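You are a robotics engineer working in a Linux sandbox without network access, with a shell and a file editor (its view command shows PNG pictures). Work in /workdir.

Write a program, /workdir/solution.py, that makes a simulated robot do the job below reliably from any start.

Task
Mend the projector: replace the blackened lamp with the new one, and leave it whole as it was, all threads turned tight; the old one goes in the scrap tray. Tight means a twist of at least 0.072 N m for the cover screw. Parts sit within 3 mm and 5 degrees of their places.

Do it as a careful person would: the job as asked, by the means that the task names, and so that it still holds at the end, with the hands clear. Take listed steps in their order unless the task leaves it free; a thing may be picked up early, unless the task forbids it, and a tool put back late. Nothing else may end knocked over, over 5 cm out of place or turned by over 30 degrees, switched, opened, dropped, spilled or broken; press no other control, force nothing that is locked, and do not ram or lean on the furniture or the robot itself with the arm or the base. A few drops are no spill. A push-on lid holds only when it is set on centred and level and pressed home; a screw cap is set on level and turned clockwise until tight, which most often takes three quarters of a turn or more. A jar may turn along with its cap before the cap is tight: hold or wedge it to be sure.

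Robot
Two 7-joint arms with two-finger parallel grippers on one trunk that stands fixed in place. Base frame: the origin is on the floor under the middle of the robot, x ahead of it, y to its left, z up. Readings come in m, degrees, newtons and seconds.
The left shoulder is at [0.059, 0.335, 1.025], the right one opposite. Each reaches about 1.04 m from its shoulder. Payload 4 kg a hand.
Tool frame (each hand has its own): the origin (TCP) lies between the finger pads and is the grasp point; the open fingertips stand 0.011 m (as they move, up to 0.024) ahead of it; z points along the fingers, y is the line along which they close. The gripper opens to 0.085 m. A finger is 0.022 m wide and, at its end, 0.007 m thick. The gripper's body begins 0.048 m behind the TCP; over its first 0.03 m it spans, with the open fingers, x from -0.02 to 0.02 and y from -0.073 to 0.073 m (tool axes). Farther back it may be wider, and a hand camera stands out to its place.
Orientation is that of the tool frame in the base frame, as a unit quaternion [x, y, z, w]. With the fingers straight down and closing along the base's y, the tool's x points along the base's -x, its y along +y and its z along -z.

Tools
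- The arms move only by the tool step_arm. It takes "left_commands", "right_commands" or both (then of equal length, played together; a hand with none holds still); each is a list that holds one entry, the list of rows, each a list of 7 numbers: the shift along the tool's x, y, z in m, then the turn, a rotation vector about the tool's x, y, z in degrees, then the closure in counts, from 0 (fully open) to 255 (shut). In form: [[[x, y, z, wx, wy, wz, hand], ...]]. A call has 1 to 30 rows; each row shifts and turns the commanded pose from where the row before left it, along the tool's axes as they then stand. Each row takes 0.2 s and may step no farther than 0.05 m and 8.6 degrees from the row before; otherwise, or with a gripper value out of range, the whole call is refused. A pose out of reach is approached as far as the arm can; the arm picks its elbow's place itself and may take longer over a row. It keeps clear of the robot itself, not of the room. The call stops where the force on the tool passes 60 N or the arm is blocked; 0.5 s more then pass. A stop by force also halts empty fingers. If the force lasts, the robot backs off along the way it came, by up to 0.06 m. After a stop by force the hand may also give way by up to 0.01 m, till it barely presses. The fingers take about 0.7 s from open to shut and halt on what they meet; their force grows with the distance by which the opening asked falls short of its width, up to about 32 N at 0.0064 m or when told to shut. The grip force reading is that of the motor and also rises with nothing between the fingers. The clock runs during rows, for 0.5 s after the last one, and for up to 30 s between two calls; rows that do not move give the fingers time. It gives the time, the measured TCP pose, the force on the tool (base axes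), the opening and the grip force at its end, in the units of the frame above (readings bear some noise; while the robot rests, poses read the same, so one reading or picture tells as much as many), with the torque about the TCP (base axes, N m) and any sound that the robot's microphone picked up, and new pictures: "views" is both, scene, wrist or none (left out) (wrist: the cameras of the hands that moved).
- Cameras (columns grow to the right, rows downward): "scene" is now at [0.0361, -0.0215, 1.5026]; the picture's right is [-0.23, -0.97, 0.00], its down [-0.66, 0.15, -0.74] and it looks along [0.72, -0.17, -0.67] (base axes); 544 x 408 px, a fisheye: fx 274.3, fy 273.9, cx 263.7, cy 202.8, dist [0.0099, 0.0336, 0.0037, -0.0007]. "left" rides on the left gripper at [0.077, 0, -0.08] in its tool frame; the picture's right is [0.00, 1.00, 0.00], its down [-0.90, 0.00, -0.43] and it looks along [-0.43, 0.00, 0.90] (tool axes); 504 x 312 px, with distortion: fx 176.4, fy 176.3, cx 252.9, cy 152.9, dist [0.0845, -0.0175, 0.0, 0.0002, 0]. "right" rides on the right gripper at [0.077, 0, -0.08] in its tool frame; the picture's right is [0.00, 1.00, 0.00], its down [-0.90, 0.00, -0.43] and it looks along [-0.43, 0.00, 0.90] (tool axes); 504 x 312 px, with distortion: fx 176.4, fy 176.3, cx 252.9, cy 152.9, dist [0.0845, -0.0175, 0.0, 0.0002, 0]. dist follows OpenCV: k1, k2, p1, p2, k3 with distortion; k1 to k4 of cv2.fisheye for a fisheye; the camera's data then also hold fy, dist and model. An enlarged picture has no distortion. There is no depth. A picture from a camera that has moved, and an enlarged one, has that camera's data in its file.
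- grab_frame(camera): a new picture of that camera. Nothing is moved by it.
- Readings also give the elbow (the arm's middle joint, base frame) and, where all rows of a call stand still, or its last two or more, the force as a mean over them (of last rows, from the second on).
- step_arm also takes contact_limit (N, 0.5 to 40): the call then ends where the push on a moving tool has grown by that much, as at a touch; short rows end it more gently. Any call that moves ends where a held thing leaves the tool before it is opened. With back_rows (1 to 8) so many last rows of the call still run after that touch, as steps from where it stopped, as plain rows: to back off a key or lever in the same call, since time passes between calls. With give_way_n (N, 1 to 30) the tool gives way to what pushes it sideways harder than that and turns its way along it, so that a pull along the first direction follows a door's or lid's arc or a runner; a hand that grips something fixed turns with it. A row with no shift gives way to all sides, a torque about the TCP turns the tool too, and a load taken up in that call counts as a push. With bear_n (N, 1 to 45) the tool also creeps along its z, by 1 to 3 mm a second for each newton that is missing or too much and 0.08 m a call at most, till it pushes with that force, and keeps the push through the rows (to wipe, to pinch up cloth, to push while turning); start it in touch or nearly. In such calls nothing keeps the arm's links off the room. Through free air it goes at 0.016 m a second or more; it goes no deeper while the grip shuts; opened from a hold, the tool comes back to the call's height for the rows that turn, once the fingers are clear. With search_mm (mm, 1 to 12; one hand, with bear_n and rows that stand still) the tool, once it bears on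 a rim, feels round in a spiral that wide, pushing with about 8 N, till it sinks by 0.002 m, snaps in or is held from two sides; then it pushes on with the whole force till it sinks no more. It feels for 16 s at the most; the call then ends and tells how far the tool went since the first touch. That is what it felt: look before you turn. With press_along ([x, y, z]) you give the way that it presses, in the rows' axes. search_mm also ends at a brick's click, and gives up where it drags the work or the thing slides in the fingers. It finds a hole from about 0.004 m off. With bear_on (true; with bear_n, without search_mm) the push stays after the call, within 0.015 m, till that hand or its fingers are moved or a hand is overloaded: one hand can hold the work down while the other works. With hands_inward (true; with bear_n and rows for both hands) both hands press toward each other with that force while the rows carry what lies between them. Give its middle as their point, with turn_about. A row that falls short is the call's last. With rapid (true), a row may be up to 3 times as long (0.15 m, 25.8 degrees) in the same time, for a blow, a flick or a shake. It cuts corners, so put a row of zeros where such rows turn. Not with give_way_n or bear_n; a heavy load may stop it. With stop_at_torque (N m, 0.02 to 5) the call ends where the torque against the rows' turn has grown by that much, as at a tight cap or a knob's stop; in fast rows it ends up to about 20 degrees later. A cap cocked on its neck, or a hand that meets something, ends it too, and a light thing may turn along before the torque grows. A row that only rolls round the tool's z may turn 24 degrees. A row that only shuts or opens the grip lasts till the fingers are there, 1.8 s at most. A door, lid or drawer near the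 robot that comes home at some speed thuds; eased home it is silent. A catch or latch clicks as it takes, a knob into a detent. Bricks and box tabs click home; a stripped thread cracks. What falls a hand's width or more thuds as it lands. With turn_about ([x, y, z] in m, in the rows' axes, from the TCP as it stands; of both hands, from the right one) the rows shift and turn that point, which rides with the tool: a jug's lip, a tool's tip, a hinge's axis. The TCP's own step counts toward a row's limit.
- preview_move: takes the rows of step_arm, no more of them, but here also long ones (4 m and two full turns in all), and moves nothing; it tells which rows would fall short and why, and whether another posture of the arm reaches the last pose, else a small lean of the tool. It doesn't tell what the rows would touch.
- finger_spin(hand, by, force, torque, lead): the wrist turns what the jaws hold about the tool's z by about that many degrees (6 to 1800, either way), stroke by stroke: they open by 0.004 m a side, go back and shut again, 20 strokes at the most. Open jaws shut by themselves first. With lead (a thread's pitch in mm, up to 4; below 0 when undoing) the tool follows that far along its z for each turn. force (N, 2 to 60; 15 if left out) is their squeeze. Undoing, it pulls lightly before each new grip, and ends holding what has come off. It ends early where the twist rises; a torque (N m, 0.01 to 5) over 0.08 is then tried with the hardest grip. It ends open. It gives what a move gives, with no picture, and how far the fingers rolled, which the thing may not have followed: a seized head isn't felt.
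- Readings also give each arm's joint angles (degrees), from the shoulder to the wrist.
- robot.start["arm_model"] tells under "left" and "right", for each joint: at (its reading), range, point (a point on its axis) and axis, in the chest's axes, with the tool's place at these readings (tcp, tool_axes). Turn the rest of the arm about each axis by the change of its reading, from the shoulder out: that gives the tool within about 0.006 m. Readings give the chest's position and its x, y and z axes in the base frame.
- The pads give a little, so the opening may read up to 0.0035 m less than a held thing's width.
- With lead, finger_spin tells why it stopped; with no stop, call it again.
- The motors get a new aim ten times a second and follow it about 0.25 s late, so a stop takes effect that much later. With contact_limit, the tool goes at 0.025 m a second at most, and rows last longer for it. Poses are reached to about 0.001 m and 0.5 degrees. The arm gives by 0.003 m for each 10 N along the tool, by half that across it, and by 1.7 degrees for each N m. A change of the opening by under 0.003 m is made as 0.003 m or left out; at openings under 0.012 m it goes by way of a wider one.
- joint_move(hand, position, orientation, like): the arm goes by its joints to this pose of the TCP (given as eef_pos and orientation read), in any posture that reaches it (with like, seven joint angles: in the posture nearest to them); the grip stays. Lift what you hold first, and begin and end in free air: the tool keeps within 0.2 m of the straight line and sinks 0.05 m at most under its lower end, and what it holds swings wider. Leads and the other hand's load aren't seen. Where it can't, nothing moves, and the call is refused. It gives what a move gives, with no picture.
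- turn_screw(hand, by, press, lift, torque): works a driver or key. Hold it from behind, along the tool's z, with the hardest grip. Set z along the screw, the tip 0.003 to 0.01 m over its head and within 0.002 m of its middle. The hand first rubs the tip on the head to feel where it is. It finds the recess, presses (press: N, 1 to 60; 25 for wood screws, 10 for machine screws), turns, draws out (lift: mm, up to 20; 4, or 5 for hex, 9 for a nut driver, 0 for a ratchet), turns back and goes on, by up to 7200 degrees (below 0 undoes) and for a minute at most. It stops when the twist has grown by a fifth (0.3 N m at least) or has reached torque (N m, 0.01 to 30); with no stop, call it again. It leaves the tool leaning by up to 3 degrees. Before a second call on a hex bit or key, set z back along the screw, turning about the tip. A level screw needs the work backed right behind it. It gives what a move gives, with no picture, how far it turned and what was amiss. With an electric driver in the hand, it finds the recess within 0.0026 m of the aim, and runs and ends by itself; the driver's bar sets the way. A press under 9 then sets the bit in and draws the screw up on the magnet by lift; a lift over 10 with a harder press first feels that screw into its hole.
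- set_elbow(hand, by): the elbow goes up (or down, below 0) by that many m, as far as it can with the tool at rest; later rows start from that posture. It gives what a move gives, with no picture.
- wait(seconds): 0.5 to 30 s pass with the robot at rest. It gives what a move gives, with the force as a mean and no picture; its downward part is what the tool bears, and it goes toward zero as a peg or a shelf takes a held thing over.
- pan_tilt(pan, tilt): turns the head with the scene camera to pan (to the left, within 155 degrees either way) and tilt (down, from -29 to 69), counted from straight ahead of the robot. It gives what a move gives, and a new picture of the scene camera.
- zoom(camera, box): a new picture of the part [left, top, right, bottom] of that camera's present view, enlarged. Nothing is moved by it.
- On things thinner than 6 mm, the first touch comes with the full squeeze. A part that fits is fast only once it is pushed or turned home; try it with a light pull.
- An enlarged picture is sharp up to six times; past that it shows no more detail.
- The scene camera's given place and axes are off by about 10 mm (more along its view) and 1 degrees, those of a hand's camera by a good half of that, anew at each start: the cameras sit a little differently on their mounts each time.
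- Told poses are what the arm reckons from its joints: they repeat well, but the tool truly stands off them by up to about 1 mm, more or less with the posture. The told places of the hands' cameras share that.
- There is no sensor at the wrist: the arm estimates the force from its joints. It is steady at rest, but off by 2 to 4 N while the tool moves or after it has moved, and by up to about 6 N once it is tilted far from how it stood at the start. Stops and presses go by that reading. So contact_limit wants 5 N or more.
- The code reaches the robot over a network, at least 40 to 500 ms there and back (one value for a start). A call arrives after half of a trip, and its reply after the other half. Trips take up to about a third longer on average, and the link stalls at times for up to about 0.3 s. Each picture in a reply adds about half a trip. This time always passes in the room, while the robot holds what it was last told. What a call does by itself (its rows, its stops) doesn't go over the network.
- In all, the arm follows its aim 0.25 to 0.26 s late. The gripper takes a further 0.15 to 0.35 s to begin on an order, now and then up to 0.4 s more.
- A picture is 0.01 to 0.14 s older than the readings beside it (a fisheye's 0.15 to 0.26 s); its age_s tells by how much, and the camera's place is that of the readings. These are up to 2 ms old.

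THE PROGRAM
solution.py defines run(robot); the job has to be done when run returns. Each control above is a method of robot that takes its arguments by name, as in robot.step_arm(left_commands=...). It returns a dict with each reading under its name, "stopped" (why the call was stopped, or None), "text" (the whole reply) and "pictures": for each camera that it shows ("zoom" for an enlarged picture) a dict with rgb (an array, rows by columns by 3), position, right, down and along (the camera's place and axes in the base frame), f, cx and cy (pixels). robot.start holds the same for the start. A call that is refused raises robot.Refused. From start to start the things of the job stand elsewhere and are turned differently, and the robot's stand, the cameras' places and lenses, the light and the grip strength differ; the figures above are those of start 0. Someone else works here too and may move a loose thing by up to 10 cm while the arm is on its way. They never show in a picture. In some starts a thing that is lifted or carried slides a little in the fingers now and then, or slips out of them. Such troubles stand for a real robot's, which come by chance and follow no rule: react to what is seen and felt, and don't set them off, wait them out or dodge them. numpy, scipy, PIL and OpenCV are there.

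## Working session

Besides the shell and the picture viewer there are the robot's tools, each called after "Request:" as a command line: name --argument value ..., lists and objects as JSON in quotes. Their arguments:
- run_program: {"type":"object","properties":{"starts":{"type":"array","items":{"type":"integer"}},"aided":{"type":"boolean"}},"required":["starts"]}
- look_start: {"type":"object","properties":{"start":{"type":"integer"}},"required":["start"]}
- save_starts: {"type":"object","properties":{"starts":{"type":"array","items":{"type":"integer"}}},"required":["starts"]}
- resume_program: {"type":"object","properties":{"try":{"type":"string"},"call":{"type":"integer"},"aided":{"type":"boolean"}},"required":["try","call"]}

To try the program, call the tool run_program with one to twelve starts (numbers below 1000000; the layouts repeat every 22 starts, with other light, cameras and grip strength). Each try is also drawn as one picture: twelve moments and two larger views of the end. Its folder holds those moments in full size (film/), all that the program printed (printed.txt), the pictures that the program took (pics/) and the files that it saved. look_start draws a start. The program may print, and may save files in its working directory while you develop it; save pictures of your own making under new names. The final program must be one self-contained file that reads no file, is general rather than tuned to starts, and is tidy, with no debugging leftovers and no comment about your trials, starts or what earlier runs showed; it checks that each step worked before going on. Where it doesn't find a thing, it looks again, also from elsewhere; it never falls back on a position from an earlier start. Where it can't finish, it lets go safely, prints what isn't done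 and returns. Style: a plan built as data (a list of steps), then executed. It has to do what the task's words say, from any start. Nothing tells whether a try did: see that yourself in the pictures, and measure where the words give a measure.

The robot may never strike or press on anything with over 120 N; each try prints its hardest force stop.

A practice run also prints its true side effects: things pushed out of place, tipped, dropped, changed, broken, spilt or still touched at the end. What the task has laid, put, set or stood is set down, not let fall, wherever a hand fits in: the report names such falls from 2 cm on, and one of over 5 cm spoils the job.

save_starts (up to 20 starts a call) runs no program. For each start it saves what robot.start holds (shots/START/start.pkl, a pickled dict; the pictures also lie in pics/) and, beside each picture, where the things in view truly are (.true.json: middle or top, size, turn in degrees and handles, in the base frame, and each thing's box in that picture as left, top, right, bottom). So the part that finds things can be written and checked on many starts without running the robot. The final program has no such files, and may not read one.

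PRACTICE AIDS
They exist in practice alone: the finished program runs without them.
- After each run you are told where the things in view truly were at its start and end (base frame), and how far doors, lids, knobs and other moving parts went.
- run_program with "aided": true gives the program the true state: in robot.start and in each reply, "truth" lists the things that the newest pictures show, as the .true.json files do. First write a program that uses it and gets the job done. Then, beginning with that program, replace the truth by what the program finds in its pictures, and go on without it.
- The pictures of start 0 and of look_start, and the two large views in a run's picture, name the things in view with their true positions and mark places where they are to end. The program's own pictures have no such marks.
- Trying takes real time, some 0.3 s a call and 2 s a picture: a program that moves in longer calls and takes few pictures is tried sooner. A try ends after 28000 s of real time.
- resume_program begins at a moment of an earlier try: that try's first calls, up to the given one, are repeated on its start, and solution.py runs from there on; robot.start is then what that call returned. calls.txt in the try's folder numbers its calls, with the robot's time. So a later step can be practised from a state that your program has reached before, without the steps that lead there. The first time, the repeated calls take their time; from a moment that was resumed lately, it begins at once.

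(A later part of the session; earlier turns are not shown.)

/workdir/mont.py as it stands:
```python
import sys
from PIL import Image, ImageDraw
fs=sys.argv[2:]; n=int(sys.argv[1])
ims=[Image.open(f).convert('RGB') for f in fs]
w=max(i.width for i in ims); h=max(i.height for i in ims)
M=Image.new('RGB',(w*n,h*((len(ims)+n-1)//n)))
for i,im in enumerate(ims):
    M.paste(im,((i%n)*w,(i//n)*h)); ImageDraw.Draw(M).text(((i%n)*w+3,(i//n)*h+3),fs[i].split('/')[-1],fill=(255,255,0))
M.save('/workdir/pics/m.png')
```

```bash
cd /workdir; sed -n 301,600p src/50_job.py; cat src/60_plan.py
```

```text
        driver = self.driver
        self.find(driver)
        return driver.home is None or (
            not self.holder(driver) and distance(driver.centre, apply(driver.home, driver.middle)) < 0.025
            and angle_between(driver.pose[:3, 2], driver.home[:3, 2]) < 18)

    def put_driver_back(self):
        """Lay it where it was found; if it has swung in the fingers, one end may have to touch down first."""
        driver, home = self.driver, self.driver.home
        for _ in range(5):
            if self.driver_is_back():
                return
            arm, handle = self.holder(driver), apply(home, BY_HANDLE.height * Z)
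            places = [turned_about(home, handle, tilt * unit(np.cross(home[:3, 2], Z))) for tilt in (0, 6, -6, 12, 18)]
            if arm:
                arm.check_grip()
            if self.can_carry(driver, None, places):
                self.carry(driver, None, places)
            elif arm and arm.hold is BY_HANDLE and slant_of(arm.grip) < RESTING_SLANT - 8:
                self.swivel_driver(arm, RESTING_SLANT)
            else:
                self.carry(driver, None, self.halfway_places(driver, driver.stances[0], lambda _: places))
        raise Trouble("the screwdriver does not get back to its place")

    def find_tip(self, arm, screw, heading):
        """Rest the tip on the cover beside the screw to feel its height, and look exactly where it is."""
        spot = apply(self.projector.pose, screw.hole.offset[:3, 3] * [1, 0.1, 1])
        arm.move(standing(arm.grip, spot + 0.008 * Z, heading))
        if not arm.touch_down(0.02, 5):
            raise Trouble("the screwdriver's tip does not meet the cover")
        pose = arm.pose @ arm.grip
        pose[2, 3] = spot[2]
        match = self.see(arm, BIT, pose, reach=0.005)
        arm.grip = inverse(arm.pose) @ (match.pose if match.score > FAIR_MATCH else pose)
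        arm.move(shifted(arm.pose, 0.01 * Z))

    def find_recess(self, arm, mouth):
        """Lower the tip on the screw over that mouth, till it sinks in.  Returns the options that keep it pressed."""
        for trial in TRIALS[:1] + TRIALS:
            for height in (0.011, 0.008, 0.006):
                arm.move(arm.bringing(mouth + MM * np.array(trial) + height * Z))
            pressing = arm.pressing(10)
            arm.feel_to(arm.bringing(mouth + MM * np.array(trial) - 0.002 * Z), MM, 5)
            arm.play(arm.still() * 3, **pressing)
            if (arm.pose @ arm.grip)[2, 3] - mouth[2] < IN_THE_RECESS:
                return pressing
            arm.move(shifted(arm.pose, 0.01 * Z))
        raise Trouble("the screwdriver's tip does not find the recess")

    def drive(self, arm, screw, way):
        """Set the upright driver into the screw, and turn it."""
        def plan():
            easiest = arm.bearing_to(self.hole_of(screw)) - angle / 2
            heading = easiest + wrapped(yaw_of(self.projector.pose) + screw.slots - way * LEAD - easiest, 90)
            return Option(0, arm, standing(arm.grip, self.hole_of(screw) + 0.025 * Z, heading))

        angle = way * (LEAD + FULL_TURN) - screw.driven
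        hand = self.approach(self.projector, plan, lambda option: option.pose).pose
        arm.check_grip()
        match = self.see(arm, CROSS, screw.hole.mouth @ turn(screw.slots * Z))
        self.find_tip(arm, screw, bearing(hand[:3, 0]))
        pressing = self.find_recess(arm, match.pose[:3, 3] if match.score > FAIR_MATCH else self.hole_of(screw))
        tip = apply(arm.pose, arm.grip[:3, 3])
        arm.play(arm.rows(arc(arm.pose, tip, angle, 2.5)), **pressing)
        arm.play(arm.rows(arc(arm.pose, tip, -way * 5, 2.5)))
        arm.feel_to(shifted(arm.pose, 0.012 * Z), 0.002, 30)
        arm.move(shifted(arm.pose, 0.02 * Z))

    # The screws.

    def see(self, arm, shapes, pose, turns=(0,), reach=0.003):
        """The match for something as small as a screw's head, within reach of the pose."""
        slack = freedom((1, 1, 0), (0, 0, 4 if len(turns) > 1 else 0))
        return locate(arm.look(pose[:3, 3], 0.01), shapes, [pose @ turn(angle * Z) for angle in turns], reach,
                      lambda _: slack)

    def look_into(self, socket):
        """Take a hand's camera straight over the socket, and return the arm."""
        def plan():
            return self.viewpoint(socket.thing, socket.thing.pose, socket.mouth[:3, 3], *FROM_ABOVE)

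        return self.approach(socket.thing, plan, lambda option: option.pose).arm

    def check_socket(self, arm, screw):
        """Look whether the screw stands upright in its socket, and exactly where."""
        match = self.see(arm, HEAD_TOP, screw.pose)
        if match.score < CLEAR_MATCH:
            screw.lost_at, screw.socket, screw.pose = screw.centre, None, None
            raise Trouble("the screw is not in its hole")
        screw.pose = match.pose

    def find_screw(self, screw):
        """A screw that has got lost may have dropped into one of its sockets, or anywhere round about."""
        for socket in (screw.hole, screw.peg):
            if screw.pose is None and not self.holder(screw):
                if level_distance(socket.mouth[:3, 3], screw.lost_at) < 0.03:
                    match = self.see(self.look_into(socket), HEAD_TOP, socket.thing.pose @ socket.places[0])
                    if match.score > CLEAR_MATCH:
                        screw.socket, screw.pose = socket, match.pose
        if screw.pose is None and not self.holder(screw):
            self.search(screw)

    def take_screw(self, screw, anchor, places):
        """Pinch the screw by its head, unless it is in a hand already, and return the arm."""
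        def plan():
            return cheapest([self.choose_grasp(screw, screw.pose, anchor, places)],
                            "no hand can take the screw to its place")

        if self.holder(screw):
            return self.holder(screw)
        socket = screw.socket
        _, arm, grasp, _ = self.approach(socket.thing if socket else screw, plan, lambda at: short_of(at.pose))
        if socket:
            expected = screw.centre
            self.check_socket(arm, screw)
            grasp = shifted(grasp, screw.centre - expected)
        # The height is felt: beside the screw, or on its head where a peg is too narrow for the open fingers.
        felt = HEAD_HEIGHT if socket is screw.peg else -SHANK_LENGTH * (not socket and is_upright(screw.pose))
        arm.open_to(BY_HEAD.opening * (felt <= 0))
        arm.move(shifted(grasp, 0.015 * Z))
        arm.settle(shifted(grasp, 0.009 * Z))
        if not arm.touch_down(0.025) or not arm.is_at(shifted(grasp, felt * Z), 0.003, 3):
            raise Trouble("the fingertips do not come down at the screw")
        higher = (arm.pose - grasp)[2, 3] - felt
        if felt > 0:
            arm.move(shifted(arm.pose, 0.003 * Z))
            arm.open_to(BY_HEAD.opening + 0.002)
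        if felt:
            arm.settle(shifted(grasp, (higher + 0.4 * MM) * Z))
        arm.open_to(0)
        if not 0.006 < arm.opening < BY_HEAD.opening - 0.002:
            if not socket and screw.clarity < SURE_MATCH:
                self.false_screws.append(screw.pose)
            raise Trouble("the fingers did not get the screw")
        grasp, grip = arm.pose, screw.grip_in(arm.pose, shifted(screw.pose, higher * Z))
        if socket is screw.hole:
            self.note_table(self.table + higher)
        arm.held, arm.hold, arm.grip = screw, BY_HEAD, shifted(grip, -grip[1, 3] * Y)
        screw.origin, screw.pose, screw.socket = screw.pose, None, None
        if arm.feel_to(shifted(grasp, 0.012 * (Z + screw.origin[:3, 2] * [1, 1, 0])), 0.002, 8):
            arm.held, screw.pose, screw.socket = None, screw.origin, socket
            arm.feel_to(grasp)
            raise HeldFast("the screw is still held fast")
        return arm

    def let_screw_go(self, arm):
        """Open the fingers, and draw back to where the camera sees the place."""
        hand, screw = arm.pose, arm.give_up()
        arm.open_to(BY_HEAD.opening + 0.002)
        arm.feel_to(shifted(hand, 0.01 * Z), 0.002)
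        arm.move(short_of(hand))
        arm.open_to(FULL_OPENING)
        return screw

    def insert_screw(self, arm, socket):
        """Lower the held screw into the socket; where it meets the rim, try a little to the side."""
        def plan():
            return cheapest([self.choose_place(arm, arm.held, BY_HEAD, arm.grip, socket.thing, socket.places)],
                            "no way to bring the screw to its place")

        place = self.approach(socket.thing, plan, lambda option: short_of(option.pose @ inverse(arm.grip))).pose
        mouth = self.see(arm, MOUTH, socket.mouth)
        if mouth.score > SURE_MATCH:
            place = shifted(place, (mouth.pose - socket.mouth)[:3, 3])
        hand = shifted(place @ inverse(arm.grip), (0.009 - socket.rise) * Z)
        arm.move(shifted(hand, 0.006 * Z))
        for trial in TRIALS:
            arm.settle(shifted(hand, MM * apply(turn(bearing(hand[:3, 0]) * Z), trial)))
            arm.touch_down(0.018)
            if arm.height_over(place) + socket.rise < 0.0044:
                break
            arm.move(shifted(arm.pose, 0.004 * Z))
        else:
            raise Trouble("the screw does not go into its hole")
        self.let_screw_go(arm).socket = socket
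        self.confirm(arm, socket.thing)

    def lay_screw(self, screw):
        """Lay the screw down anew, so that the next grip can stand it in its peg."""
        goals = [self.pegs.pose @ place for place in screw.peg.places]
        on_its_head = screw.is_round(screw.origin if self.holder(screw) else screw.pose)
        places = self.halfway_places(screw, screw.ON_ITS_SIDE, lambda _: goals, screw.TOPPLING if on_its_head else None)
        if not self.can_carry(screw, None, places):
            places = self.free_places(screw, screw.ON_ITS_HEAD if on_its_head else screw.ON_ITS_SIDE, EVERY_WAY)
        arm = self.take_screw(screw, None, places)
        place = cheapest([self.choose_place(arm, screw, BY_HEAD, arm.grip, None, places)], "no place for the screw")
        self.go(arm, shifted(place.pose @ inverse(arm.grip), 0.025 * Z))
        if not arm.touch_down(0.05):
            self.bad_spots.append(place.pose[:3, 3])
            raise Trouble("the screw does not rest on the table")
        self.let_screw_go(arm)

    def move_screw(self, screw, goal):
        """Bring the screw into the goal socket.  One that has fallen over is first stood in its peg."""
        for _ in range(6):
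            self.find_screw(screw)
            if screw.socket is goal:
                return
            socket = goal if is_upright(screw.origin if self.holder(screw) else screw.pose) else screw.peg
            if screw.socket or self.can_carry(screw, socket.thing, socket.places):
                arm = self.take_screw(screw, socket.thing, socket.places)
                self.insert_screw(arm, socket)
                self.check_socket(self.at_work, screw)
            else:
                self.lay_screw(screw)
        raise Trouble("the screw cannot be stood up")

    def slots_of(self, screw):
        """Look into the screw's head, and return the bearing of its slots."""
        match = self.see(self.look_into(screw.hole), CROSS, screw.hole.mouth, range(0, 90, 6))
        if match.score < 0.3:
            raise Trouble("the slots of the screw cannot be made out")
        return yaw_of(inverse(self.projector.pose) @ match.pose)

    def is_driven(self, screw, way):
        """Look how far the screw has been turned since the fingers last spun it, and tell whether that is enough."""
        if way * screw.driven < ENOUGH_TURN:
            before, screw.slots = screw.slots, self.slots_of(screw)
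            if before is not None:
                screw.driven += way * (wrapped(way * (screw.slots - before) - 30, 90) + 30)
        return way * screw.driven >= ENOUGH_TURN

    def spin(self, screw, way, strokes):
        """Turn the screw with the fingertips.  Returns its height over its seat, and whether they kept hold of it."""
        def plan():
            hole, options = self.hole_of(screw), []
            for arm, tilt in product(self.arms, np.arange(0, 12, 0.5)):
                hand = pointing(arm.bearing_to(hole), tilt, 180)
                hand = shifted(hand, hole - fingertips_ahead(0) * hand[:3, 2])
                options.append(Option(arm.strain(hand) + arm.strain(shifted(hand, 0.012 * Z)) + 5 * tilt, arm, hand))
            return cheapest(options, "no hand reaches the screw")

        def feel(pose):
            """The height at which the shut fingertips touch something near the pose."""
            arm.open_to(0)
            arm.move(shifted(pose, 0.013 * Z))
            if not arm.touch_down(0.025):
                raise Trouble("the cover is not where it was seen")
            touched = arm.pose[2, 3]
            arm.move(shifted(pose, 0.013 * Z))
            return touched

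        _, arm, hand, _ = self.approach(self.projector, plan, lambda at: at.arm.drawn_in(shifted(at.pose, 0.035 * Z)))
        top = feel(shifted(hand, 0.021 * unit(apply(self.projector.pose, COVER_TOP * Z) - self.hole_of(screw))))
        arm.move(shifted(hand, 0.013 * Z))
        if screw.seated is None:
            screw.seated = feel(hand) - top
        screw.slots, screw.driven = None, 0
        over_cover = 0.0009 - 0.005 * np.hypot(*hand[:2, 2])
        grasp = shifted(hand, (top + over_cover - hand[2, 3]) * Z) @ turn(way * STROKE / 2 * Z)
        arm.open_to(0.017)
        arm.roll_to(grasp, way)
        arm.feel_to(shifted(grasp, MM * Z), 0.002)
        arm.settle(grasp)
        for angle in strokes:
            arm.open_to(0)
            if arm.opening > 0.003:
                arm.roll_to(grasp @ turn(-way * angle * Z), -way)
            kept_hold = arm.opening > 0.003
            arm.open_to(0.017)
            arm.roll_to(grasp, way)
            if not kept_hold:
                break
        arm.move(shifted(grasp, 0.012 * Z))
        arm.roll_to(hand, -way)
        height = feel(hand) - top - screw.seated
        arm.move(arm.drawn_in(shifted(hand, 0.035 * Z)))
        arm.open_to(FULL_OPENING)
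        return height, kept_hold


# ---------------------------------------------------------------------------------------------------- the plan

Step = namedtuple("Step", "task action arguments")
ATTEMPTS = 4

PLAN = [
    Step("set up the hand cameras", Job.get_ready, ()),
    Step("find the projector, the scrap tray, the screwdriver, the new lamp and the pegs", Job.survey, ()),
    Step("slide the projector within reach", Job.bring_projector_near, ()),
    Step("stand the new lamp within reach", Job.stand_ready, ("new_lamp",)),
    Step("break the cover screws loose", Job.drive_screws, (LOOSEN,)),
    Step("lay the screwdriver down", Job.put_driver_back, ()),
    Step("undo the first screw", Job.undo_screw, (0,)),
    Step("stand the first screw in its peg", Job.park_screw, (0,)),
    Step("undo the second screw", Job.undo_screw, (1,)),
    Step("stand the second screw in its peg", Job.park_screw, (1,)),
    Step("take the cover off", Job.set_aside, ("cover",)),
    Step("take the heat shield off", Job.set_aside, ("shield",)),
    Step("put the blackened lamp in the scrap tray", Job.scrap_old_lamp, ()),
    Step("fit the new lamp", Job.fit_part, ("new_lamp",)),
    Step("put the heat shield back", Job.fit_part, ("shield",)),
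    Step("put the cover back", Job.fit_part, ("cover",)),
    Step("put the first screw back and run it in", Job.run_screw_in, (0,)),
    Step("put the second screw back and run it in", Job.run_screw_in, (1,)),
    Step("tighten the cover screws", Job.drive_screws, (TIGHTEN,)),
    Step("put the screwdriver back", Job.put_driver_back, ()),
    Step("slide the projector back to its place", Job.slide_projector_back, ()),
    Step("take the hands clear", Job.withdraw, ()),
]

RETREAT = [
    Step("lift the hands", Job.recover, ()),
    Step("put away what is held", Job.put_away, ()),
    Step("empty the hands", Job.empty_hands, ()),
    Step("take the hands clear", Job.withdraw, ()),
]


def perform(job, step, refused):
    """Carry the step out, beginning it anew after a mishap, and tell whether it got done."""
    trouble = None
    for _ in range(ATTEMPTS):
        try:
            if trouble:
                job.recover()
            step.action(job, *step.arguments)
            return True
        except (Trouble, refused) as mishap:
            trouble = mishap
    print(f"Could not {step.task}: {trouble}.")
    return False


def run(robot):
    job = Job(robot)
    for number, step in enumerate(PLAN):
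        if not perform(job, step, robot.Refused):
            for measure in RETREAT:
                perform(job, measure, robot.Refused)
            print("Not done: " + "; ".join(left.task for left in PLAN[number:-1]) + ".")
            return
    print("The projector is mended.")
```

```bash
cd /workdir; cat build.sh smoke.sh lg.sh resume.sh dev/hooks.py dev/drv.py
```

```text
#!/bin/bash
# ./build.sh final | ./build.sh dev ['extra python']
cd /workdir; cat src/*.py > solution.py
if [ "$1" = dev ]; then cat dev/hooks.py >> solution.py; echo -e "$2" >> solution.py; fi
python3 -m py_compile solution.py && wc -l solution.py
#!/bin/bash
mkdir -p /tmp/smoke; cd /tmp/smoke; rm -f *; python3 -m pyflakes /workdir/solution.py 2>/dev/null | grep -i undefined; python3 - <<'PY'
import runpy,pickle
class R:
    start=pickle.load(open('/workdir/shots/0/start.pkl','rb'))
    class Refused(Exception): pass
    def __getattr__(s,n):
        def f(**k): raise SystemExit('smoke ok: first call '+n)
        return f
runpy.run_path('/workdir/solution.py')['run'](R())
PY
#!/bin/bash
# lg.sh RUN START FROMPATTERN [grep -v pattern] [head]
sed -n "/$3/,\$p" /workdir/runs/$1_start$2/log.txt | grep -Ev "${4:-sightings}" | sed -E 's/ stopped in row ([0-9]+) \((left|right) hand\): the force on the tool.*/ TOUCH \1/; s/  +/ /g' | cut -c1-${W:-190} | head -${5:-60}
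#!/bin/bash
# resume.sh SNAPFILE 'extra python' : dev build that restores the snapshot
cd /workdir; b=$(python3 -c "import zlib,base64,sys;print(base64.b64encode(zlib.compress(open('$1','rb').read())).decode())")
n=$(basename $1 | sed -E 's/snap_0?([0-9]+)_.*/\1/'); case $n in snap*) n=99;; esac
./build.sh dev "RESUME='$b'\nKEEP=lambda i:i>=$n\n$2"


# ======== DEV HOOKS
import builtins, time, os, traceback
from PIL import Image
np.set_printoptions(precision=4,suppress=True,linewidth=200)
T0=time.time(); STATE={'t':0,'truth':{},'n':0,'calls':0,'last':{}}
def log(*a):
    with open('log.txt','a') as f: builtins.print('%5.0f c%d'%(STATE['t'],STATE['calls']),*a,file=f)
def print(*a): builtins.print(*[str(x)[:110] for x in a]); log(*a)
class Proxy:
    def __init__(s,r): s.r=r; s.start=r.start; s.Refused=r.Refused
    def __getattr__(s,n):
        f=getattr(s.r,n)
        def g(**k):
            try: r=f(**k)
            except s.Refused as e: log('    REFUSED',n,str(e)[:150]); raise
            STATE['calls']+=1; STATE['t']=r.get('t',STATE['t'])
            if 't' in r and 'left_eef_pos' in r: STATE['last']=r
            if r.get('truth'):
                STATE['truth']={}
                for t in r['truth']:
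                    if 'centre' in t: STATE['truth'].setdefault(t['name'],[]).append(t)
            if n=='step_arm':
                h='left' if 'left_commands' in k else 'right'
                ex=' | '.join(l for l in r['text'].split('\n') if not l.startswith(('left_','right_','t:','chest','head','right joints','left joints','stopped')))
                o={a:b for a,b in k.items() if 'commands' not in a and a!='press_along'}
                if VERBOSE or STATE.get('more',0)>0 or r['stopped'] or ex.strip() or 'bear_n' in k:
                    log('   ',h,len(k[h+'_commands'][0]),o,r[h+'_eef_pos'],'F',r[h+'_contact_force'],'T',r[h+'_ft_torque'][2],'w',r[h+'_gripper_width'],'g',r[h+'_grip_force'],'j',[round(a) for a in r[h+'_joint angles']],(r['stopped'] or '')[:70],ex[:200])
            if n=='step_arm': STATE['more']=2 if 'bear_n' in k and len(k[h+'_commands'][0])>10 else STATE.get('more',0)-1
            if n=='joint_move': log('    JOINT_MOVE',r[k['hand']+'_joint angles'])
            if n=='set_elbow': log('    ELBOW',STATE['j'][k['hand']],r[k['hand']+'_joint angles'],r['stopped'])
            if 'left_joint angles' in r: STATE['j']={h:r[h+'_joint angles'] for h in('left','right')}
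            if n=='preview_move': log('    preview',r['text'][:120])
            if n=='zoom': STATE['pic']=r['pictures']['zoom']
            return r
        return g
VERBOSE=False
TN={'projector':('projector',(-.0595,0,.0028)),'new lamp':('lamp',(0,0,.0285)),'blackened lamp':('blackened lamp',(0,0,.0285)),'scrap tray':('scrap tray',(0,0,.0125)),'screwdriver':('stubby screwdriver',(-.0028,0,.0477)),'heat shield':('heat shield',(0,0,.033)),'cover':('lamp cover',(0,0,.0358))}
def versus(part,pose):
    if pose is not None and part.name=='pair of pegs' and 'projector board' in STATE['truth']:
        b=STATE['truth']['projector board'][0]; return 'err %s yaw %.1f/%s'%(((pose[:3,3]-apply(frame([*b['centre'][:2],.76])@turn(b['yaw']*Z),[.0722,.085,0]))*1000).round(1),yaw_of(pose),b['yaw'])
    if pose is not None and part.name=='cover screw':
        c=apply(pose,-.00175*Z); return 'tilt %.0f axis %.0f true %s'%(angle_between(pose[:3,2],Z),bearing(pose[:3,2]),[(((c-t['centre'])*1000).round(1).tolist(),t['yaw'],t['tilt']) for t in STATE['truth'].get('cover screw',[]) if t['tilt']>10 or distance(t['centre'],c)<.02])
    if pose is None or part.name not in TN: return ''
    n,c=TN[part.name]; t=STATE['truth'].get(n)
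    if not t: return 'no truth'
    t=t[0]; return 'err %s yaw %.1f/%s tilt %.1f/%s'%(((apply(pose,c)-t['centre'])*1000).round(1),wrapped(yaw_of(pose)),t['yaw'],angle_between(pose[:3,2],Z),t['tilt'])
def keep(view,shapes,pose,tag):
    im=view.raw.copy(); STATE['n']+=1
    if pose is not None:
        for t,_,px,n in outline(view,shapes,pose,5):
            for u in px:
                if abs(u)<3000: cv2.circle(im,(int(round(u.real)),int(round(u.imag))),0,(0,255,0),-1)
    n='v%03d_%s'%(STATE['n'],tag.replace(' ','')); Image.fromarray(im).save(n+'.jpg',quality=90)
    import pickle; pickle.dump(dict(pic=view.pic,hand=view.hand,camera=view.camera,pose=pose,truth=STATE['truth']),open(n+'.pkl','wb')); return n[:4]
_vi=View.__init__
def vi(s,p,h,m): _vi(s,p,h,m); s.raw=p['rgb']; s.pic=p; STATE['view']=s
View.__init__=vi
_loc=locate
def locate(view,shapes,*a):
    m=_loc(view,shapes,*a); STATE['loc']=(view,shapes,m); STATE['locs']=(STATE.get('locs',[])+[STATE['loc']])[-4:]; return m
_fit=fit
def fit(views,*a,**k):
    m=_fit(views,*a,**k); STATE.setdefault('fits',[]).append(m.score); return m
def wrap(cls,name,after=None,before=None):
    f=getattr(cls,name)
    def g(s,*a,**k):
        if before: before(s,*a)
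        r=f(s,*a,**k)
        if after: after(s,r,*a)
        return r
    setattr(cls,name,g)
def a_ex(s,m,arm,part,guess,*a,**k):
    v,sh,_=[l for l in STATE['locs'] if l[2] is m][0]; log('  examine',arm.name,part.name,keep(v,sh,m.pose,part.name),'score %.2f'%m.score,m.pose[:3,3],'d %.2f'%distance(v.eye,m.pose[:3,3]),versus(part,m.pose))
wrap(Bench,'examine',a_ex)
def b_cg(arm): STATE['grip']=arm.grip; STATE['fits']=[]
def a_cg(arm,r):
    v=STATE['view']; D=inverse(STATE['grip'])@arm.grip; p=arm.held
    log('  grip',p.name,keep(v,p.shapes,v.hand@arm.grip,'grip'),'sc %.2f'%max(STATE['fits']),'moved',((arm.grip-STATE['grip'])[:3,3]*1000).round(1),'turn',turn_of(arm.grip@inverse(STATE['grip'])).round(1),'w',arm.opening,'new',versus(p,v.hand@arm.grip))
wrap(Arm,'check_grip',a_cg,b_cg)
wrap(Head,'calibrate',lambda s,r,sh,p:log('  head',keep(STATE['view'],[],None,'head'),(s.mount[:3,3]*1000).round(1),turn_of(s.mount).round(2),'%.2f'%STATE['fits'][-1]))
wrap(Bench,'check_seat',lambda s,r,arm,part:log('  seat',part.name,keep(STATE['view'],part.shapes,part.pose,'seat'),np.round(STATE['fits'][-3:],2),versus(part,part.pose)))
wrap(Job,'swivel_driver',lambda s,r,arm,sl:log('  swivelled',arm.name,'slant %.1f'%slant_of(arm.grip),'tip',arm.grip[:3,3],'handle',apply(arm.grip,.0775*Z),'w',arm.opening,'g',arm.squeeze))
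wrap(Job,'is_driven',lambda s,r,screw,way:log('  DRIVEN',s.screws.index(screw),'%.0f'%screw.driven))
wrap(Job,'ready_driver',lambda s,arm:log('  ready slant %.1f'%slant_of(arm.grip)))
wrap(Arm,'calibrate',lambda s,r:log('  mount',s.name,((inverse(CAMERA_MOUNT)@s.mount)[:3,3]*1000).round(1),turn_of(inverse(CAMERA_MOUNT)@s.mount).round(2),'%.2f'%STATE['fits'][-1]))
_si=sightings
def sightings(views,part,*a):
    t=time.time(); r=_si(views,part,*a); log('  sightings',part.name,'%.1fs'%(time.time()-t),keep(views[-1],part.shapes,r[0].pose if r else None,'wide'),[(round(m.score,2),apply(m.pose,part.middle).round(3).tolist()) for m in r[:3]],versus(part,r[0].pose) if r else ''); return r
def hand(arm,p): return '%s %s tilt %.0f posture %s'%(arm.name,p[:3,3],angle_between(p[:3,2],-Z),np.round(arm.posture(p),3))
_ap=Bench.approach
def ap(s,thing,plan,look):
    def p():
        o=plan(); log('  plan',thing.name,'cost %.1f'%o.cost,hand(o.arm,o.pose if not o.arm.held else o.pose@inverse(o.arm.grip))); return o
    return _ap(s,thing,p,look)
Bench.approach=ap
wrap(Bench,'take',lambda s,arm,part,*a:log('  taken',part.name,'w',arm.opening,'g',STATE['last'][arm.name+'_grip_force'],'j',STATE['last'][arm.name+'_joint angles']))
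wrap(Bench,'free_places',lambda s,r,part,*a:log('  spots',keep(STATE['view'],[],None,'spots'),len(r),list(dict.fromkeys(tuple(apply(p,part.middle)[:2].round(2).tolist()) for p in r))))
wrap(Bench,'push_home',lambda s,r,arm,home,p:log('  home',((arm.pose@arm.grip-home)[:3,3]*1000).round(1)),lambda s,arm,home,p:log('  touched',((arm.pose@arm.grip-home)[:3,3]*1000).round(1),hand(arm,arm.pose)))
def tscrew(job,screw):
    h=job.hole_of(screw); return [(t['yaw'],t['tilt'],t['foot_top_z'][1],((np.array(t['centre'])-h)[:2]*1000).round(1).tolist()) for t in STATE['truth'].get('cover screw',[]) if distance(t['centre'][:2],h[:2])<.02]
def a_sl(s,r,screw):
    v,sh,m=STATE['loc']; log('  slots',s.screws.index(screw),keep(v,sh,m.pose,'slots'),'score %.2f'%m.score,'bearing %.1f'%((r+yaw_of(s.projector.pose))%90),'off',((m.pose[:2,3]-s.hole_of(screw)[:2])*1000).round(1),'true',[t[0]%90 for t in tscrew(s,screw)],tscrew(s,screw))
wrap(Job,'slots_of',a_sl)
wrap(Job,'spin',lambda s,r,screw,way,st:log('  spin',s.screws.index(screw),way,len(st),'height %.1f hold %s seated %.1f'%(r[0]*1000,r[1],screw.seated*1000)))
def tscrews(at): return [(((np.array(t['centre'])-at)*1000).round(1).tolist(),t['yaw'],t['tilt']) for t in STATE['truth'].get('cover screw',[]) if distance(t['centre'],at)<.03]
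def a_sh(s,m,arm,shapes,pose,*a):
    if shapes is CROSS and a: return
    v,sh,_=STATE['loc']; tag='head' if shapes is HEAD_TOP else 'bit' if shapes is BIT else 'cross' if shapes is CROSS else 'mouth'; log('  '+tag,keep(v,sh,m.pose,tag),'score %.2f'%m.score,'off',((m.pose-pose)[:3,3]*1000).round(1),'true',tscrews(apply(m.pose,-.00175*Z)))
wrap(Job,'see',a_sh)
wrap(Bench,'note_table',None,lambda s,h:log('  table %.4f was %.4f'%(h,s.table)))
wrap(Job,'take_screw',lambda s,arm,*a:log('  pinched w',arm.opening,'g',STATE['last'][arm.name+'_grip_force'],hand(arm,arm.pose)))
_td=Arm.touch_down
def td(arm,*a):
    r=_td(arm,*a); j=STATE['job']
    if isinstance(arm.held,Screw):
        P=arm.pose@arm.grip; log('  screw at',[((P-k.mouth)[:3,3]*1000).round(1).tolist() for k in(arm.held.hole,arm.held.peg) if distance(P[:3,3],k.mouth[:3,3])<.03],'tilt %.1f'%angle_between(P[:3,2],Z))
    return r
Arm.touch_down=td
import pickle,base64,zlib
PARTS=['projector','leaflet','tray','driver','new_lamp','old_lamp','shield','cover','pegs']
class Pk(pickle.Pickler):
    def persistent_id(s,o):
        j=STATE['job']
        if o is j.arms[0].robot: return 'robot'
        for n in PARTS:
            if o is getattr(j,n): return n
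        for i,a in enumerate(j.arms):
            if o is a: return 'arm%d'%i
        for n in list(globals()):
            if n.startswith('BY_') and o is globals()[n]: return n
        for i,c in enumerate(j.screws):
            for k,v in(('',c),('.hole',c.hole),('.peg',c.peg)):
                if o is v: return 'screws[%d]%s'%(i,k)
def snapshot(job,name):
    import io
    d=dict(job={k:v for k,v in vars(job).items() if k not in PARTS+['arms','parts','screws','head']},head=job.head.mount,screws=[{k:v for k,v in vars(s).items() if k in('socket','slots','driven','seated','pose','origin','lost_at')} for s in job.screws],
      arms=[{k:({a:b for a,b in v.items() if a!='rgb'} if k=='lens' else v) for k,v in vars(a).items() if k!='chain'} for a in job.arms],
      parts={n:{k:v for k,v in vars(getattr(job,n)).items() if k in('pose','origin','lost_at','give','home')} for n in PARTS},calls=STATE['calls'],v=1)
    f=io.BytesIO(); Pk(f).dump(d); open('snap_%s_c%d.pkl'%(name,STATE['calls']),'wb').write(f.getvalue())
def restore(job,blob):
    import io
    class U(pickle.Unpickler):
        def persistent_load(s,n): return job.arms[0].robot if n=='robot' else job.arms[int(n[3])] if n.startswith('arm') else globals()[n] if n.startswith('BY_') else eval('job.'+n,dict(job=job))
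    d=U(io.BytesIO(blob)).load(); vars(job).update(d['job']); job.head.mount=d['head']
    for s,v in zip(job.screws,d['screws']): vars(s).update(v)
    for a,v in zip(job.arms,d['arms']): vars(a).update(v)
    for n,v in d['parts'].items(): vars(getattr(job,n)).update(v)
    STATE['calls']=d['calls']
    for c in job.screws:
        if c.socket: c.pose=c.socket.thing.pose@c.socket.places[0]
        elif c.pose is None and not job.holder(c) and d.get('v',0)<1 and globals().get('LOST_IN'): c.lost_at=getattr(c,LOST_IN).mouth[:3,3]
MODEL={'arm_model': {'left': {'at': [-12.52, 21.29, -35.29, 82.82, 12.2, 79.58, 156.92], 'range': [[-175.0, 175.0], [-126.0, 126.0], [-175.0, 175.0], [2.0, 145.0], [-175.0, 175.0], [-117.0, 117.0], [-175.0, 175.0]], 'point': [[0.06, 0.33, -0.1284], [0.0588, 0.3352, 0.0], [0.132, 0.358, 0.196], [0.2043, 0.3688, 0.3934], [0.3908, 0.2824, 0.3577], [0.4866, 0.2414, 0.3389], [0.4869, 0.2407, 0.1715]], 'axis': [[0.0, 0.0, -1.0], [-0.2168, 0.9762, 0.0], [0.3544, 0.0787, 0.9318], [0.3486, 0.9135, -0.2098], [0.9052, -0.3862, -0.1775], [0.3921, 0.9199, -0.0019], [0.0024, -0.003, -1.0]], 'slides': [False, False, False, False, False, False, False], 'tcp': [0.4873, 0.2403, 0.0294], 'tool_axes': [[-1.0, 0.0001, -0.0024], [0.0001, 1.0, -0.0031], [0.0024, -0.003, -1.0]]}, 'right': {'at': [1.68, 16.34, -32.42, 79.4, 8.65, 86.79, 146.54], 'range': [[-175.0, 175.0], [-126.0, 126.0], [-175.0, 175.0], [2.0, 145.0], [-175.0, 175.0], [-117.0, 117.0], [-175.0, 175.0]], 'point': [[0.06, -0.33, -0.1284], [0.0602, -0.3354, 0.0], [0.1195, -0.34, 0.2019], [0.1752, -0.333, 0.4047], [0.3452, -0.2127, 0.3938], [0.4333, -0.1542, 0.3878], [0.433, -0.154, 0.2203]], 'axis': [[0.0, 0.0, 1.0], [-0.0293, 0.9996, 0.0], [-0.2811, -0.0082, -0.9596], [-0.5389, 0.8287, 0.1508], [-0.8322, -0.5516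, 0.0569], [-0.5524, 0.8336, 0.0006], [0.001, 0.0, 1.0]], 'slides': [False, False, False, False, False, False, False], 'tcp': [0.4329, -0.154, 0.0783], 'tool_axes': [[-1.0, -0.0014, 0.001], [-0.0014, 1.0, 0.0], [-0.001, 0.0, -1.0]]}}}
RESUME=None; EXPERIMENT=None
_ji=Job.__init__
def ji(s,robot):
    if RESUME:
        r=robot.pan_tilt(pan=0,tilt=45); r.update(MODEL); r['pictures'].update(left=None,right=None); robot.start=r
    _ji(s,robot); STATE['job']=s
    if RESUME:
        restore(s,zlib.decompress(base64.b64decode(RESUME))); STATE['calls']+=1
        for a in s.arms: a.read(r)
Job.__init__=ji
_run=run
def run(robot):
    global PLAN
    def mk(i,st):
        def act(job,*a):
            log('STEP',i,st.task,'real %.0f'%(time.time()-T0)); snapshot(job,'%02d'%i)
            try: getattr(job,st.action.__name__)(*a)
            except (Trouble,robot.Refused) as e: log('TROUBLE',e,[f.name for f in traceback.extract_tb(e.__traceback__) if f.name!='g'][1:]); snapshot(job,'trouble'); raise
        return st._replace(action=act)
    PLAN=[mk(i,s) for i,s in enumerate(PLAN) if KEEP(i)]
    try:
        _run(Proxy(robot))
        if EXPERIMENT: EXPERIMENT(STATE['job'])
    except Exception as e: log(traceback.format_exc()); builtins.print('CRASH',repr(e)[:100])
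    log('END real %.0f'%(time.time()-T0))
KEEP=lambda i:True
_sp=specks
def specks(view,size):
    r=_sp(view,size); raw=view.raw; view.raw=raw.copy()
    for m,p in r:
        if m: cv2.circle(view.raw,(int(p.real),int(p.imag)),size+3,(0,255,0)); cv2.putText(view.raw,'%.2f'%m,(int(p.real)+size+3,int(p.imag)),0,.4,(255,255,0))
    tr=[view.project(t['centre']) for t in STATE['truth'].get('cover screw',[]) if t['tilt']>10]
    log('  specks',keep(view,[],None,'specks'),size,[round(float(m),2) for m,p in sorted(r,key=lambda x:-x[0])[:5]],'true',[[round(float(m),2) for m,p in r if abs(p-t)<size] for t in tr if view.shows(t)]); return r

_pl=Arm.play
def pl(arm,rows,**o):
    r=_pl(arm,rows,**o); j=STATE['job']
    if arm.held is j.driver and (o or STATE.get('o')):
        tip=apply(arm.pose,arm.grip[:3,3]); hs=[j.hole_of(c)+HEAD_HEIGHT*Z for c in j.screws]; h=min(hs,key=lambda h:distance(h,tip))
        if distance(h,tip)<.006: log('      tip',((tip-h)*1000).round(1),'heading %.0f'%bearing(arm.pose[:3,0]))
    STATE['o']=o
    return r
Arm.play=pl

KEEP=lambda i:i<6 or i>17
_pb=Job.put_driver_back
def put_driver_back(s):
    _pb(s)
    for c in s.screws:
        if c.driven>0: c.driven=0; c.slots=None
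Job.put_driver_back=put_driver_back
```

```bash
cd /workdir; W=200 ./lg.sh 070 20 'STEP' 'zzzz' 200 | grep -E 'bit|tip|cross|DRIVEN|TROUBLE|slots|ready|swivel|STEP' | head -80; ls runs/070_start20 | head -100 | tr '\n' ' '
```

```text
 0 c0 STEP 0 set up the hand cameras real 0
 5 c8 STEP 1 find the projector, the scrap tray, the screwdriver, the new lamp and the pegs real 8
 118 c72 STEP 2 slide the projector within reach real 140
 151 c90 STEP 3 stand the new lamp within reach real 169
 305 c164 STEP 4 break the cover screws loose real 310
 314 c169 slots 0 v033 score 0.86 bearing 10.2 off [-0. 0.4] true [10.0] [(-80.0, 0, 0.887, [0.7, 1.3])]
 314 c169 DRIVEN 0 0
 320 c174 slots 1 v035 score 0.88 bearing 10.5 off [ 0.2 -0.6] true [10.0] [(-80.0, 0, 0.887, [1.2, -0.6])]
 320 c174 DRIVEN 1 0
 379 c201 swivelled right slant -4.0 tip [-0.0077 -0.0023 0.0901] handle [-0.0023 -0.0002 0.0128] w 0.034 g 26.4
 379 c202 ready slant -10.2
 388 c208 cross v041 score 0.30 off [0.1 0.4 0. ] true [([1.4, 0.4, 0.8], -80.0, 0)]
 395 c211 bit v042 score 0.23 off [-0.8 5.7 0. ] true [([15.1, -3.0, 0.8], -80.0, 0)]
 403 c216 tip [-0. 0.2 0.6] heading -5
 404 c217 tip [-0.1 0.2 0.5] heading -5
 405 c218 tip [ 0.4 -0. 4.3] heading -5
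 413 c223 tip [0.1 0.3 0.6] heading -5
 414 c224 tip [0.2 0.4 0.6] heading -5
 415 c225 tip [0.1 0.2 3.6] heading -5
 423 c230 tip [ 3.2 -0.5 -0.6] heading -5
 424 c231 tip [ 3.9 -1.3 -3.4] heading -5
 430 c232 tip [ 3.9 -1.9 -3.3] heading 55
 432 c233 tip [ 3.6 -1.4 -3.6] heading 50
 434 c234 tip [1.6 1.1 3.5] heading 50
 440 c240 slots 0 v044 score 0.83 bearing 10.5 off [-0.1 0.5] true [10.0] [(-80.0, 0, 0.887, [1.0, 1.1])]
 440 c240 DRIVEN 0 0
 440 c241 ready slant -10.1
 448 c247 cross v048 score 0.44 off [0.2 0.4 0. ] true [([1.2, 0.3, 0.8], -80.0, 0)]
 455 c250 bit v049 score 0.31 off [0. 0.5 0. ] true [([14.4, 2.1, 0.8], -80.0, 0)]
 463 c255 tip [0. 0.6 0.4] heading -4
 464 c256 tip [0. 0.7 0.3] heading -4
 466 c257 tip [0.8 0.9 3.9] heading -4
 473 c262 tip [ 0.3 -0.1 0.4] heading -4
 474 c263 tip [ 0.2 -0.3 0.4] heading -4
 476 c264 tip [ 0.1 -0.1 4.8] heading -4
 482 c268 tip [2. 0.8 0.4] heading -4
 483 c269 tip [ 4.3 0.1 -3.7] heading -4
 490 c271 tip [ 4.2 -1.2 -3.7] heading 50
 493 c272 tip [2.3 0.3 1.4] heading 50
 498 c278 slots 0 v051 score 0.80 bearing 11.5 off [-0.1 0.5] true [10.0] [(-80.0, 0, 0.887, [0.8, 0.9])]
 498 c278 DRIVEN 0 1
 498 c279 ready slant -10.0
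 506 c285 cross v055 score 0.26 off [0.2 0.5 0. ] true [([1.0, 0.3, 0.9], -80.0, 0)]
 514 c288 bit v056 score 0.08 off [-1. -0.3 0. ] true [([15.9, 3.5, 0.9], -80.0, 0)]
 522 c293 tip [0.4 0.4 0.5] heading -3
 523 c294 tip [0.6 0.4 0.5] heading -3
 524 c295 tip [0.5 0.1 4.2] heading -3
 532 c300 tip [0.6 0.1 0.5] heading -3
 533 c301 tip [0.3 0.2 0.5] heading -3
 535 c302 tip [ 0.4 -0. 2.1] heading -3
 543 c307 tip [1.4 0.3 0.4] heading -3
 544 c308 tip [ 3.8 -1.4 -3.6] heading -4
 554 c311 tip [ 3.3 -1.3 -2.1] heading 51
 559 c317 slots 0 v058 score 0.80 bearing 10.3 off [-0.1 0.5] true [11.0] [(-79.0, 0, 0.887, [1.0, 1.0])]
 559 c317 DRIVEN 0 0
 559 c318 ready slant -9.6
 567 c324 cross v062 score 0.36 off [1. 0.5 0. ] true [([0.4, 0.4, 0.9], -79.0, 0)]
 574 c327 bit v063 score 0.30 off [-0.4 -0.3 0. ] true [([15.2, 3.0, 0.9], -79.0, 0)]
 582 c332 tip [-0.2 -0.3 0.3] heading -5
 584 c333 tip [-0.3 -0.2 0.3] heading -5
 585 c334 tip [-0.3 -0.1 4.8] heading -5
 591 c338 tip [-0.2 0.1 0.5] heading -5
 593 c339 tip [-0.3 -0.1 0.5] heading -5
 594 c340 tip [0.1 0.1 3.3] heading -5
 602 c345 tip [ 1.6 -0. 0.6] heading -5
 604 c346 tip [ 2. -0.1 0.5] heading -5
 605 c347 tip [ 1.6 -0.8 1.1] heading -5
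 612 c352 tip [-1.7 1.1 -0.8] heading -5
 614 c353 tip [-2.2 2.2 -1.8] heading -5
 620 c354 tip [-2. -1. -2.5] heading 55
 621 c355 tip [-2. -0.6 -2.6] heading 50
 623 c356 tip [-2.8 -0.8 1. ] heading 50
 629 c362 slots 0 v065 score 0.81 bearing 48.9 off [-0. 0.4] true [49.0] [(-41.0, 0, 0.888, [1.0, 1.2])]
 629 c362 DRIVEN 0 39
 629 c363 ready slant -9.9
calls.txt film film.png log.txt pics printed.txt snap_00_c0.pkl snap_01_c8.pkl snap_02_c72.pkl snap_03_c90.pkl snap_04_c164.pkl snap_05_c387.pkl snap_18_c419.pkl snap_19_c506.pkl snap_20_c537.pkl snap_21_c537.pkl solution.py v001_wide.jpg v001_wide.pkl v002_wide.jpg v002_wide.pkl v003_projector.jpg v003_projector.pkl v004_projector.jpg v004_projector.pkl v005_head.jpg v005_head.pkl v006_wide.jpg v006_wide.pkl v007_wide.jpg v007_wide.pkl v008_scraptray.jpg v008_scraptray.pkl v009_scraptray.jpg v009_scraptray.pkl v010_wide.jpg v010_wide.pkl v011_screwdriver.jpg v011_screwdriver.pkl v012_screwdriver.jpg v012_screwdriver.pkl v013_wide.jpg v013_wide.pkl v014_newlamp.jpg v014_newlamp.pkl v015_newlamp.jpg v015_newlamp.pkl v016_wide.jpg v016_wide.pkl v017_pairofpegs.jpg v017_pairofpegs.pkl v018_pairofpegs.jpg v018_pairofpegs.pkl v019_projector.jpg v019_projector.pkl v020_projector.jpg v020_projector.pkl v021_spots.jpg v021_spots.pkl v022_spots.jpg v022_spots.pkl v023_newlamp.jpg v023_newlamp.pkl v024_grip.jpg v024_grip.pkl v025_grip.jpg v025_grip.pkl v026_newlamp.jpg v026_newlamp.pkl v027_spots.jpg v027_spots.pkl v028_newlamp.jpg v028_newlamp.pkl v029_grip.jpg v029_grip.pkl v030_grip.jpg v030_grip.pkl v031_newlamp.jpg v031_newlamp.pkl v032_projector.jpg v032_projector.pkl v033_slots.jpg v033_slots.pkl v034_projector.jpg v034_projector.pkl v035_slots.jpg v035_slots.pkl v036_screwdriver.jpg v036_screwdriver.pkl v037_grip.jpg v037_grip.pkl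 v038_grip.jpg v038_grip.pkl v039_projector.jpg v039_projector.pkl v040_grip.jpg v040_grip.pkl v041_cross.jpg v041_cross.pkl v042_bit.jpg 
```

```bash
cd /workdir/runs/070_start20; ls v0[4-9]*bit.jpg v1*bit.jpg 2>/dev/null; grep -E ' bit | grip ' log.txt | cut -c1-220; cd /workdir; python3 mont.py 2 runs/070_start20/v042_bit.jpg runs/070_start20/v049_bit.jpg runs/070_start20/v056_bit.jpg runs/070_start20/v063_bit.jpg runs/070_start20/v040_grip.jpg runs/070_start20/v041_cross.jpg
```

```text
v042_bit.jpg
v049_bit.jpg
v056_bit.jpg
v063_bit.jpg
v070_bit.jpg
v088_bit.jpg
v095_bit.jpg
  193 c110   grip new lamp v024 sc 0.83 moved [-0.9  0.5  1.6] turn [-0.  -0.2 -0.5] w 0.0248 new err [-0.3  0.3 -1. ] yaw -7.1/-97.0 tilt 90.1/90
  201 c115   grip new lamp v025 sc 0.93 moved [-0.  -0.2  0. ] turn [-0.  -0.1  0.4] w 0.0248 new err [-0.4 -0.1 -0.4] yaw 59.5/-30.0 tilt 89.7/90
  262 c146   grip new lamp v029 sc 0.67 moved [-0.5 -0.   2. ] turn [0.  0.2 0. ] w 0.0248 new err [-0.1 -0.4 -0.9] yaw 60.0/-30.0 tilt 90.2/90
  278 c152   grip new lamp v030 sc 0.66 moved [-0.6 -0.2  0.2] turn [ 0.  -1.1 -0.6] w 0.0248 new err [ 0.7 -0.8  0.4] yaw 0.4/-81.0 tilt 1.3/0
  349 c189   grip screwdriver v037 sc 0.87 moved [ 0.7 -2.6 -0.8] turn [ 0.  -0.3 -1.5] w 0.036 new err [-1.   0.9  0.2] yaw 85.3/-94.0 tilt 83.1/1
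  379 c202   grip screwdriver v038 sc 0.85 moved [-3.4  0.  -0.8] turn [-0.1 -6.2  0.6] w 0.034 new err [-1.2 -1.4  0.2] yaw -75.2/-63.0 tilt 17.5/98
  388 c207   grip screwdriver v040 sc 0.81 moved [-0.6  0.1 -0.3] turn [-0.  -0.6 -0. ] w 0.034 new err [-2.7  0.7  0.6] yaw 175.1/-15.0 tilt 0.3/80
  395 c211   bit v042 score 0.23 off [-0.8  5.7  0. ] true [([15.1, -3.0, 0.8], -80.0, 0)]
  440 c241   grip screwdriver v045 sc 0.84 moved [ 1.1  0.1 -1.2] turn [-0.1  0.6 -0.1] w 0.034 new err [-2.6 -0.7  0.6] yaw -134.8/43.0 tilt 1.3/81
  448 c246   grip screwdriver v047 sc 0.82 moved [-0.7  0.1 -0.2] turn [-0.1 -0.6  0.1] w 0.034 new err [-2.5  0.9  0.8] yaw 175.3/-14.0 tilt 0.6/81
  455 c250   bit v049 score 0.31 off [0.  0.5 0. ] true [([14.4, 2.1, 0.8], -80.0, 0)]
  498 c279   grip screwdriver v052 sc 0.84 moved [ 1.   0.1 -1.2] turn [-0.1  0.7  0.1] w 0.034 new err [-2.7 -0.1 -0.5] yaw -135.5/42.0 tilt 1.2/81
  506 c284   grip screwdriver v054 sc 0.80 moved [-0.9  0.3 -0.5] turn [-0.1 -0.9 -0.1] w 0.034 new err [-2.   1.   0.2] yaw 176.4/-12.0 tilt 0.9/81
  514 c288   bit v056 score 0.08 off [-1.  -0.3  0. ] true [([15.9, 3.5, 0.9], -80.0, 0)]
  559 c318   grip screwdriver v059 sc 0.85 moved [ 1.8  0.1 -1.2] turn [-0.1  1.3  0. ] w 0.034 new err [-2.6 -0.   0.6] yaw -135.3/42.0 tilt 1.0/81
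  567 c323   grip screwdriver v061 sc 0.80 moved [-0.8 -0.  -0.2] turn [-0.  -0.7  0.2] w 0.034 new err [-1.7  0.9 -0.3] yaw 174.8/-13.0 tilt 0.5/81
  574 c327   bit v063 score 0.30 off [-0.4 -0.3  0. ] true [([15.2, 3.0, 0.9], -79.0, 0)]
  629 c363   grip screwdriver v066 sc 0.85 moved [ 1.   0.2 -1.6] turn [-0.1  0.4 -0.3] w 0.034 new err [-2.4  0.1  0.3] yaw -135.0/43.0 tilt 1.1/81
  637 c368   grip screwdriver v068 sc 0.67 moved [-0.6  0.1  0.3] turn [-0.  -0.1 -0.1] w 0.034 new err [-2.1  1.  -0. ] yaw 175.4/-13.0 tilt 0.2/81
  646 c372   bit v070 score 0.18 off [-1.3  1.7  0. ] true [([-10.1, -4.8, 0.9], -80.0, 0)]
  671 c388   grip screwdriver v073 sc 0.81 moved [-0.4  0.  -1.6] turn [-0.  -0.6 -0. ] w 0.034 new err [-2.2  0.3  0.6] yaw -135.3/40.0 tilt 0.7/81
  700 c401   grip screwdriver v074 sc 0.84 moved [-4.1  1.  -2.1] turn [-0.   1.7  0.7] w 0.0337 new err [-0.3  0.7  0.7] yaw 105.3/-79.0 tilt 13.8/70
  700 c402   grip screwdriver v075 sc 0.84 moved [-0.  0.  0.] turn [0.  0.1 0. ] w 0.0337 new err [-0.3  0.8  0.6] yaw 105.3/-79.0 tilt 13.9/70
  710 c407   grip screwdriver v076 sc 0.87 moved [ 0.  0. -0.] turn [ 0.   0.2 -0.1] w 0.0337 new err [-0.   0.1 -0. ] yaw 83.8/-97.0 tilt 83.7/10
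  772 c444   grip screwdriver v083 sc 0.85 moved [ 0.3 -0.   0.4] turn [-0.  -0.3  0.4] w 0.0355 new err [-0.6 -0.1 -0. ] yaw 82.2/-97.0 tilt 83.2/0
  798 c457   grip screwdriver v084 sc 0.80 moved [-3.4  0.2 -2.1] turn [ 0.1 -4.8  0.2] w 0.0337 new err [0.1 0.8 0.8] yaw 74.4/76.0 tilt 17.1/98
  809 c462   grip screwdriver v086 sc 0.84 moved [ 0.1 -0.1  0. ] turn [ 0.1  0.2 -0.5] w 0.0337 new err [-1.7 -0.6 -0.3] yaw -114.8/63.0 tilt 0.3/81
  816 c466   bit v088 score 0.86 off [0.3 0.7 0. ] true [([13.7, 2.8, 0.8], -41.0, 0)]
  841 c482   grip screwdriver v091 sc 0.80 moved [-1.2  0.  -1.6] turn [ 0.  -0.4  0.1] w 0.0337 new err [-1.9  0.3  0.2] yaw -165.7/10.0 tilt 1.0/80
  849 c487   grip screwdriver v093 sc 0.81 moved [-0.3 -0.2 -0.2] turn [ 0.1 -0.4 -0.2] w 0.0337 new err [-1.6 -1.   0.3] yaw -119.1/58.0 tilt 0.5/82
  857 c491   bit v095 score 0.68 off [0.9 1.5 0. ] true [([-13.0, -4.6, 0.7], -44.0, 0)]
  882 c507   grip screwdriver v098 sc 0.77 moved [-1.4 -0.  -1.5] turn [0.  0.3 0.4] w 0.0337 new err [-2.2 -0.5  0.4] yaw -165.3/12.0 tilt 1.0/81
  910 c519   grip screwdriver v099 sc 0.86 moved [-13.8  -0.1  16.5] turn [ -0.  -16.6  -0. ] w 0.0337 new err [0.1 1.  1.4] yaw 104.7/-111.0 tilt 5.3/89
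  910 c520   grip screwdriver v100 sc 0.86 moved [-0.2 -0.   0.2] turn [-0.  -0.1 -0.1] w 0.0337 new err [0.  1.2 1.4] yaw 104.8/-111.0 tilt 5.4/89
  920 c525   grip screwdriver v101 sc 0.81 moved [-0.1 -0.   0.3] turn [-0.  -0.3 -0.1] w 0.0337 new err [-0.1  0.1 -1.2] yaw 84.2/-97.0 tilt 71.5/16
```

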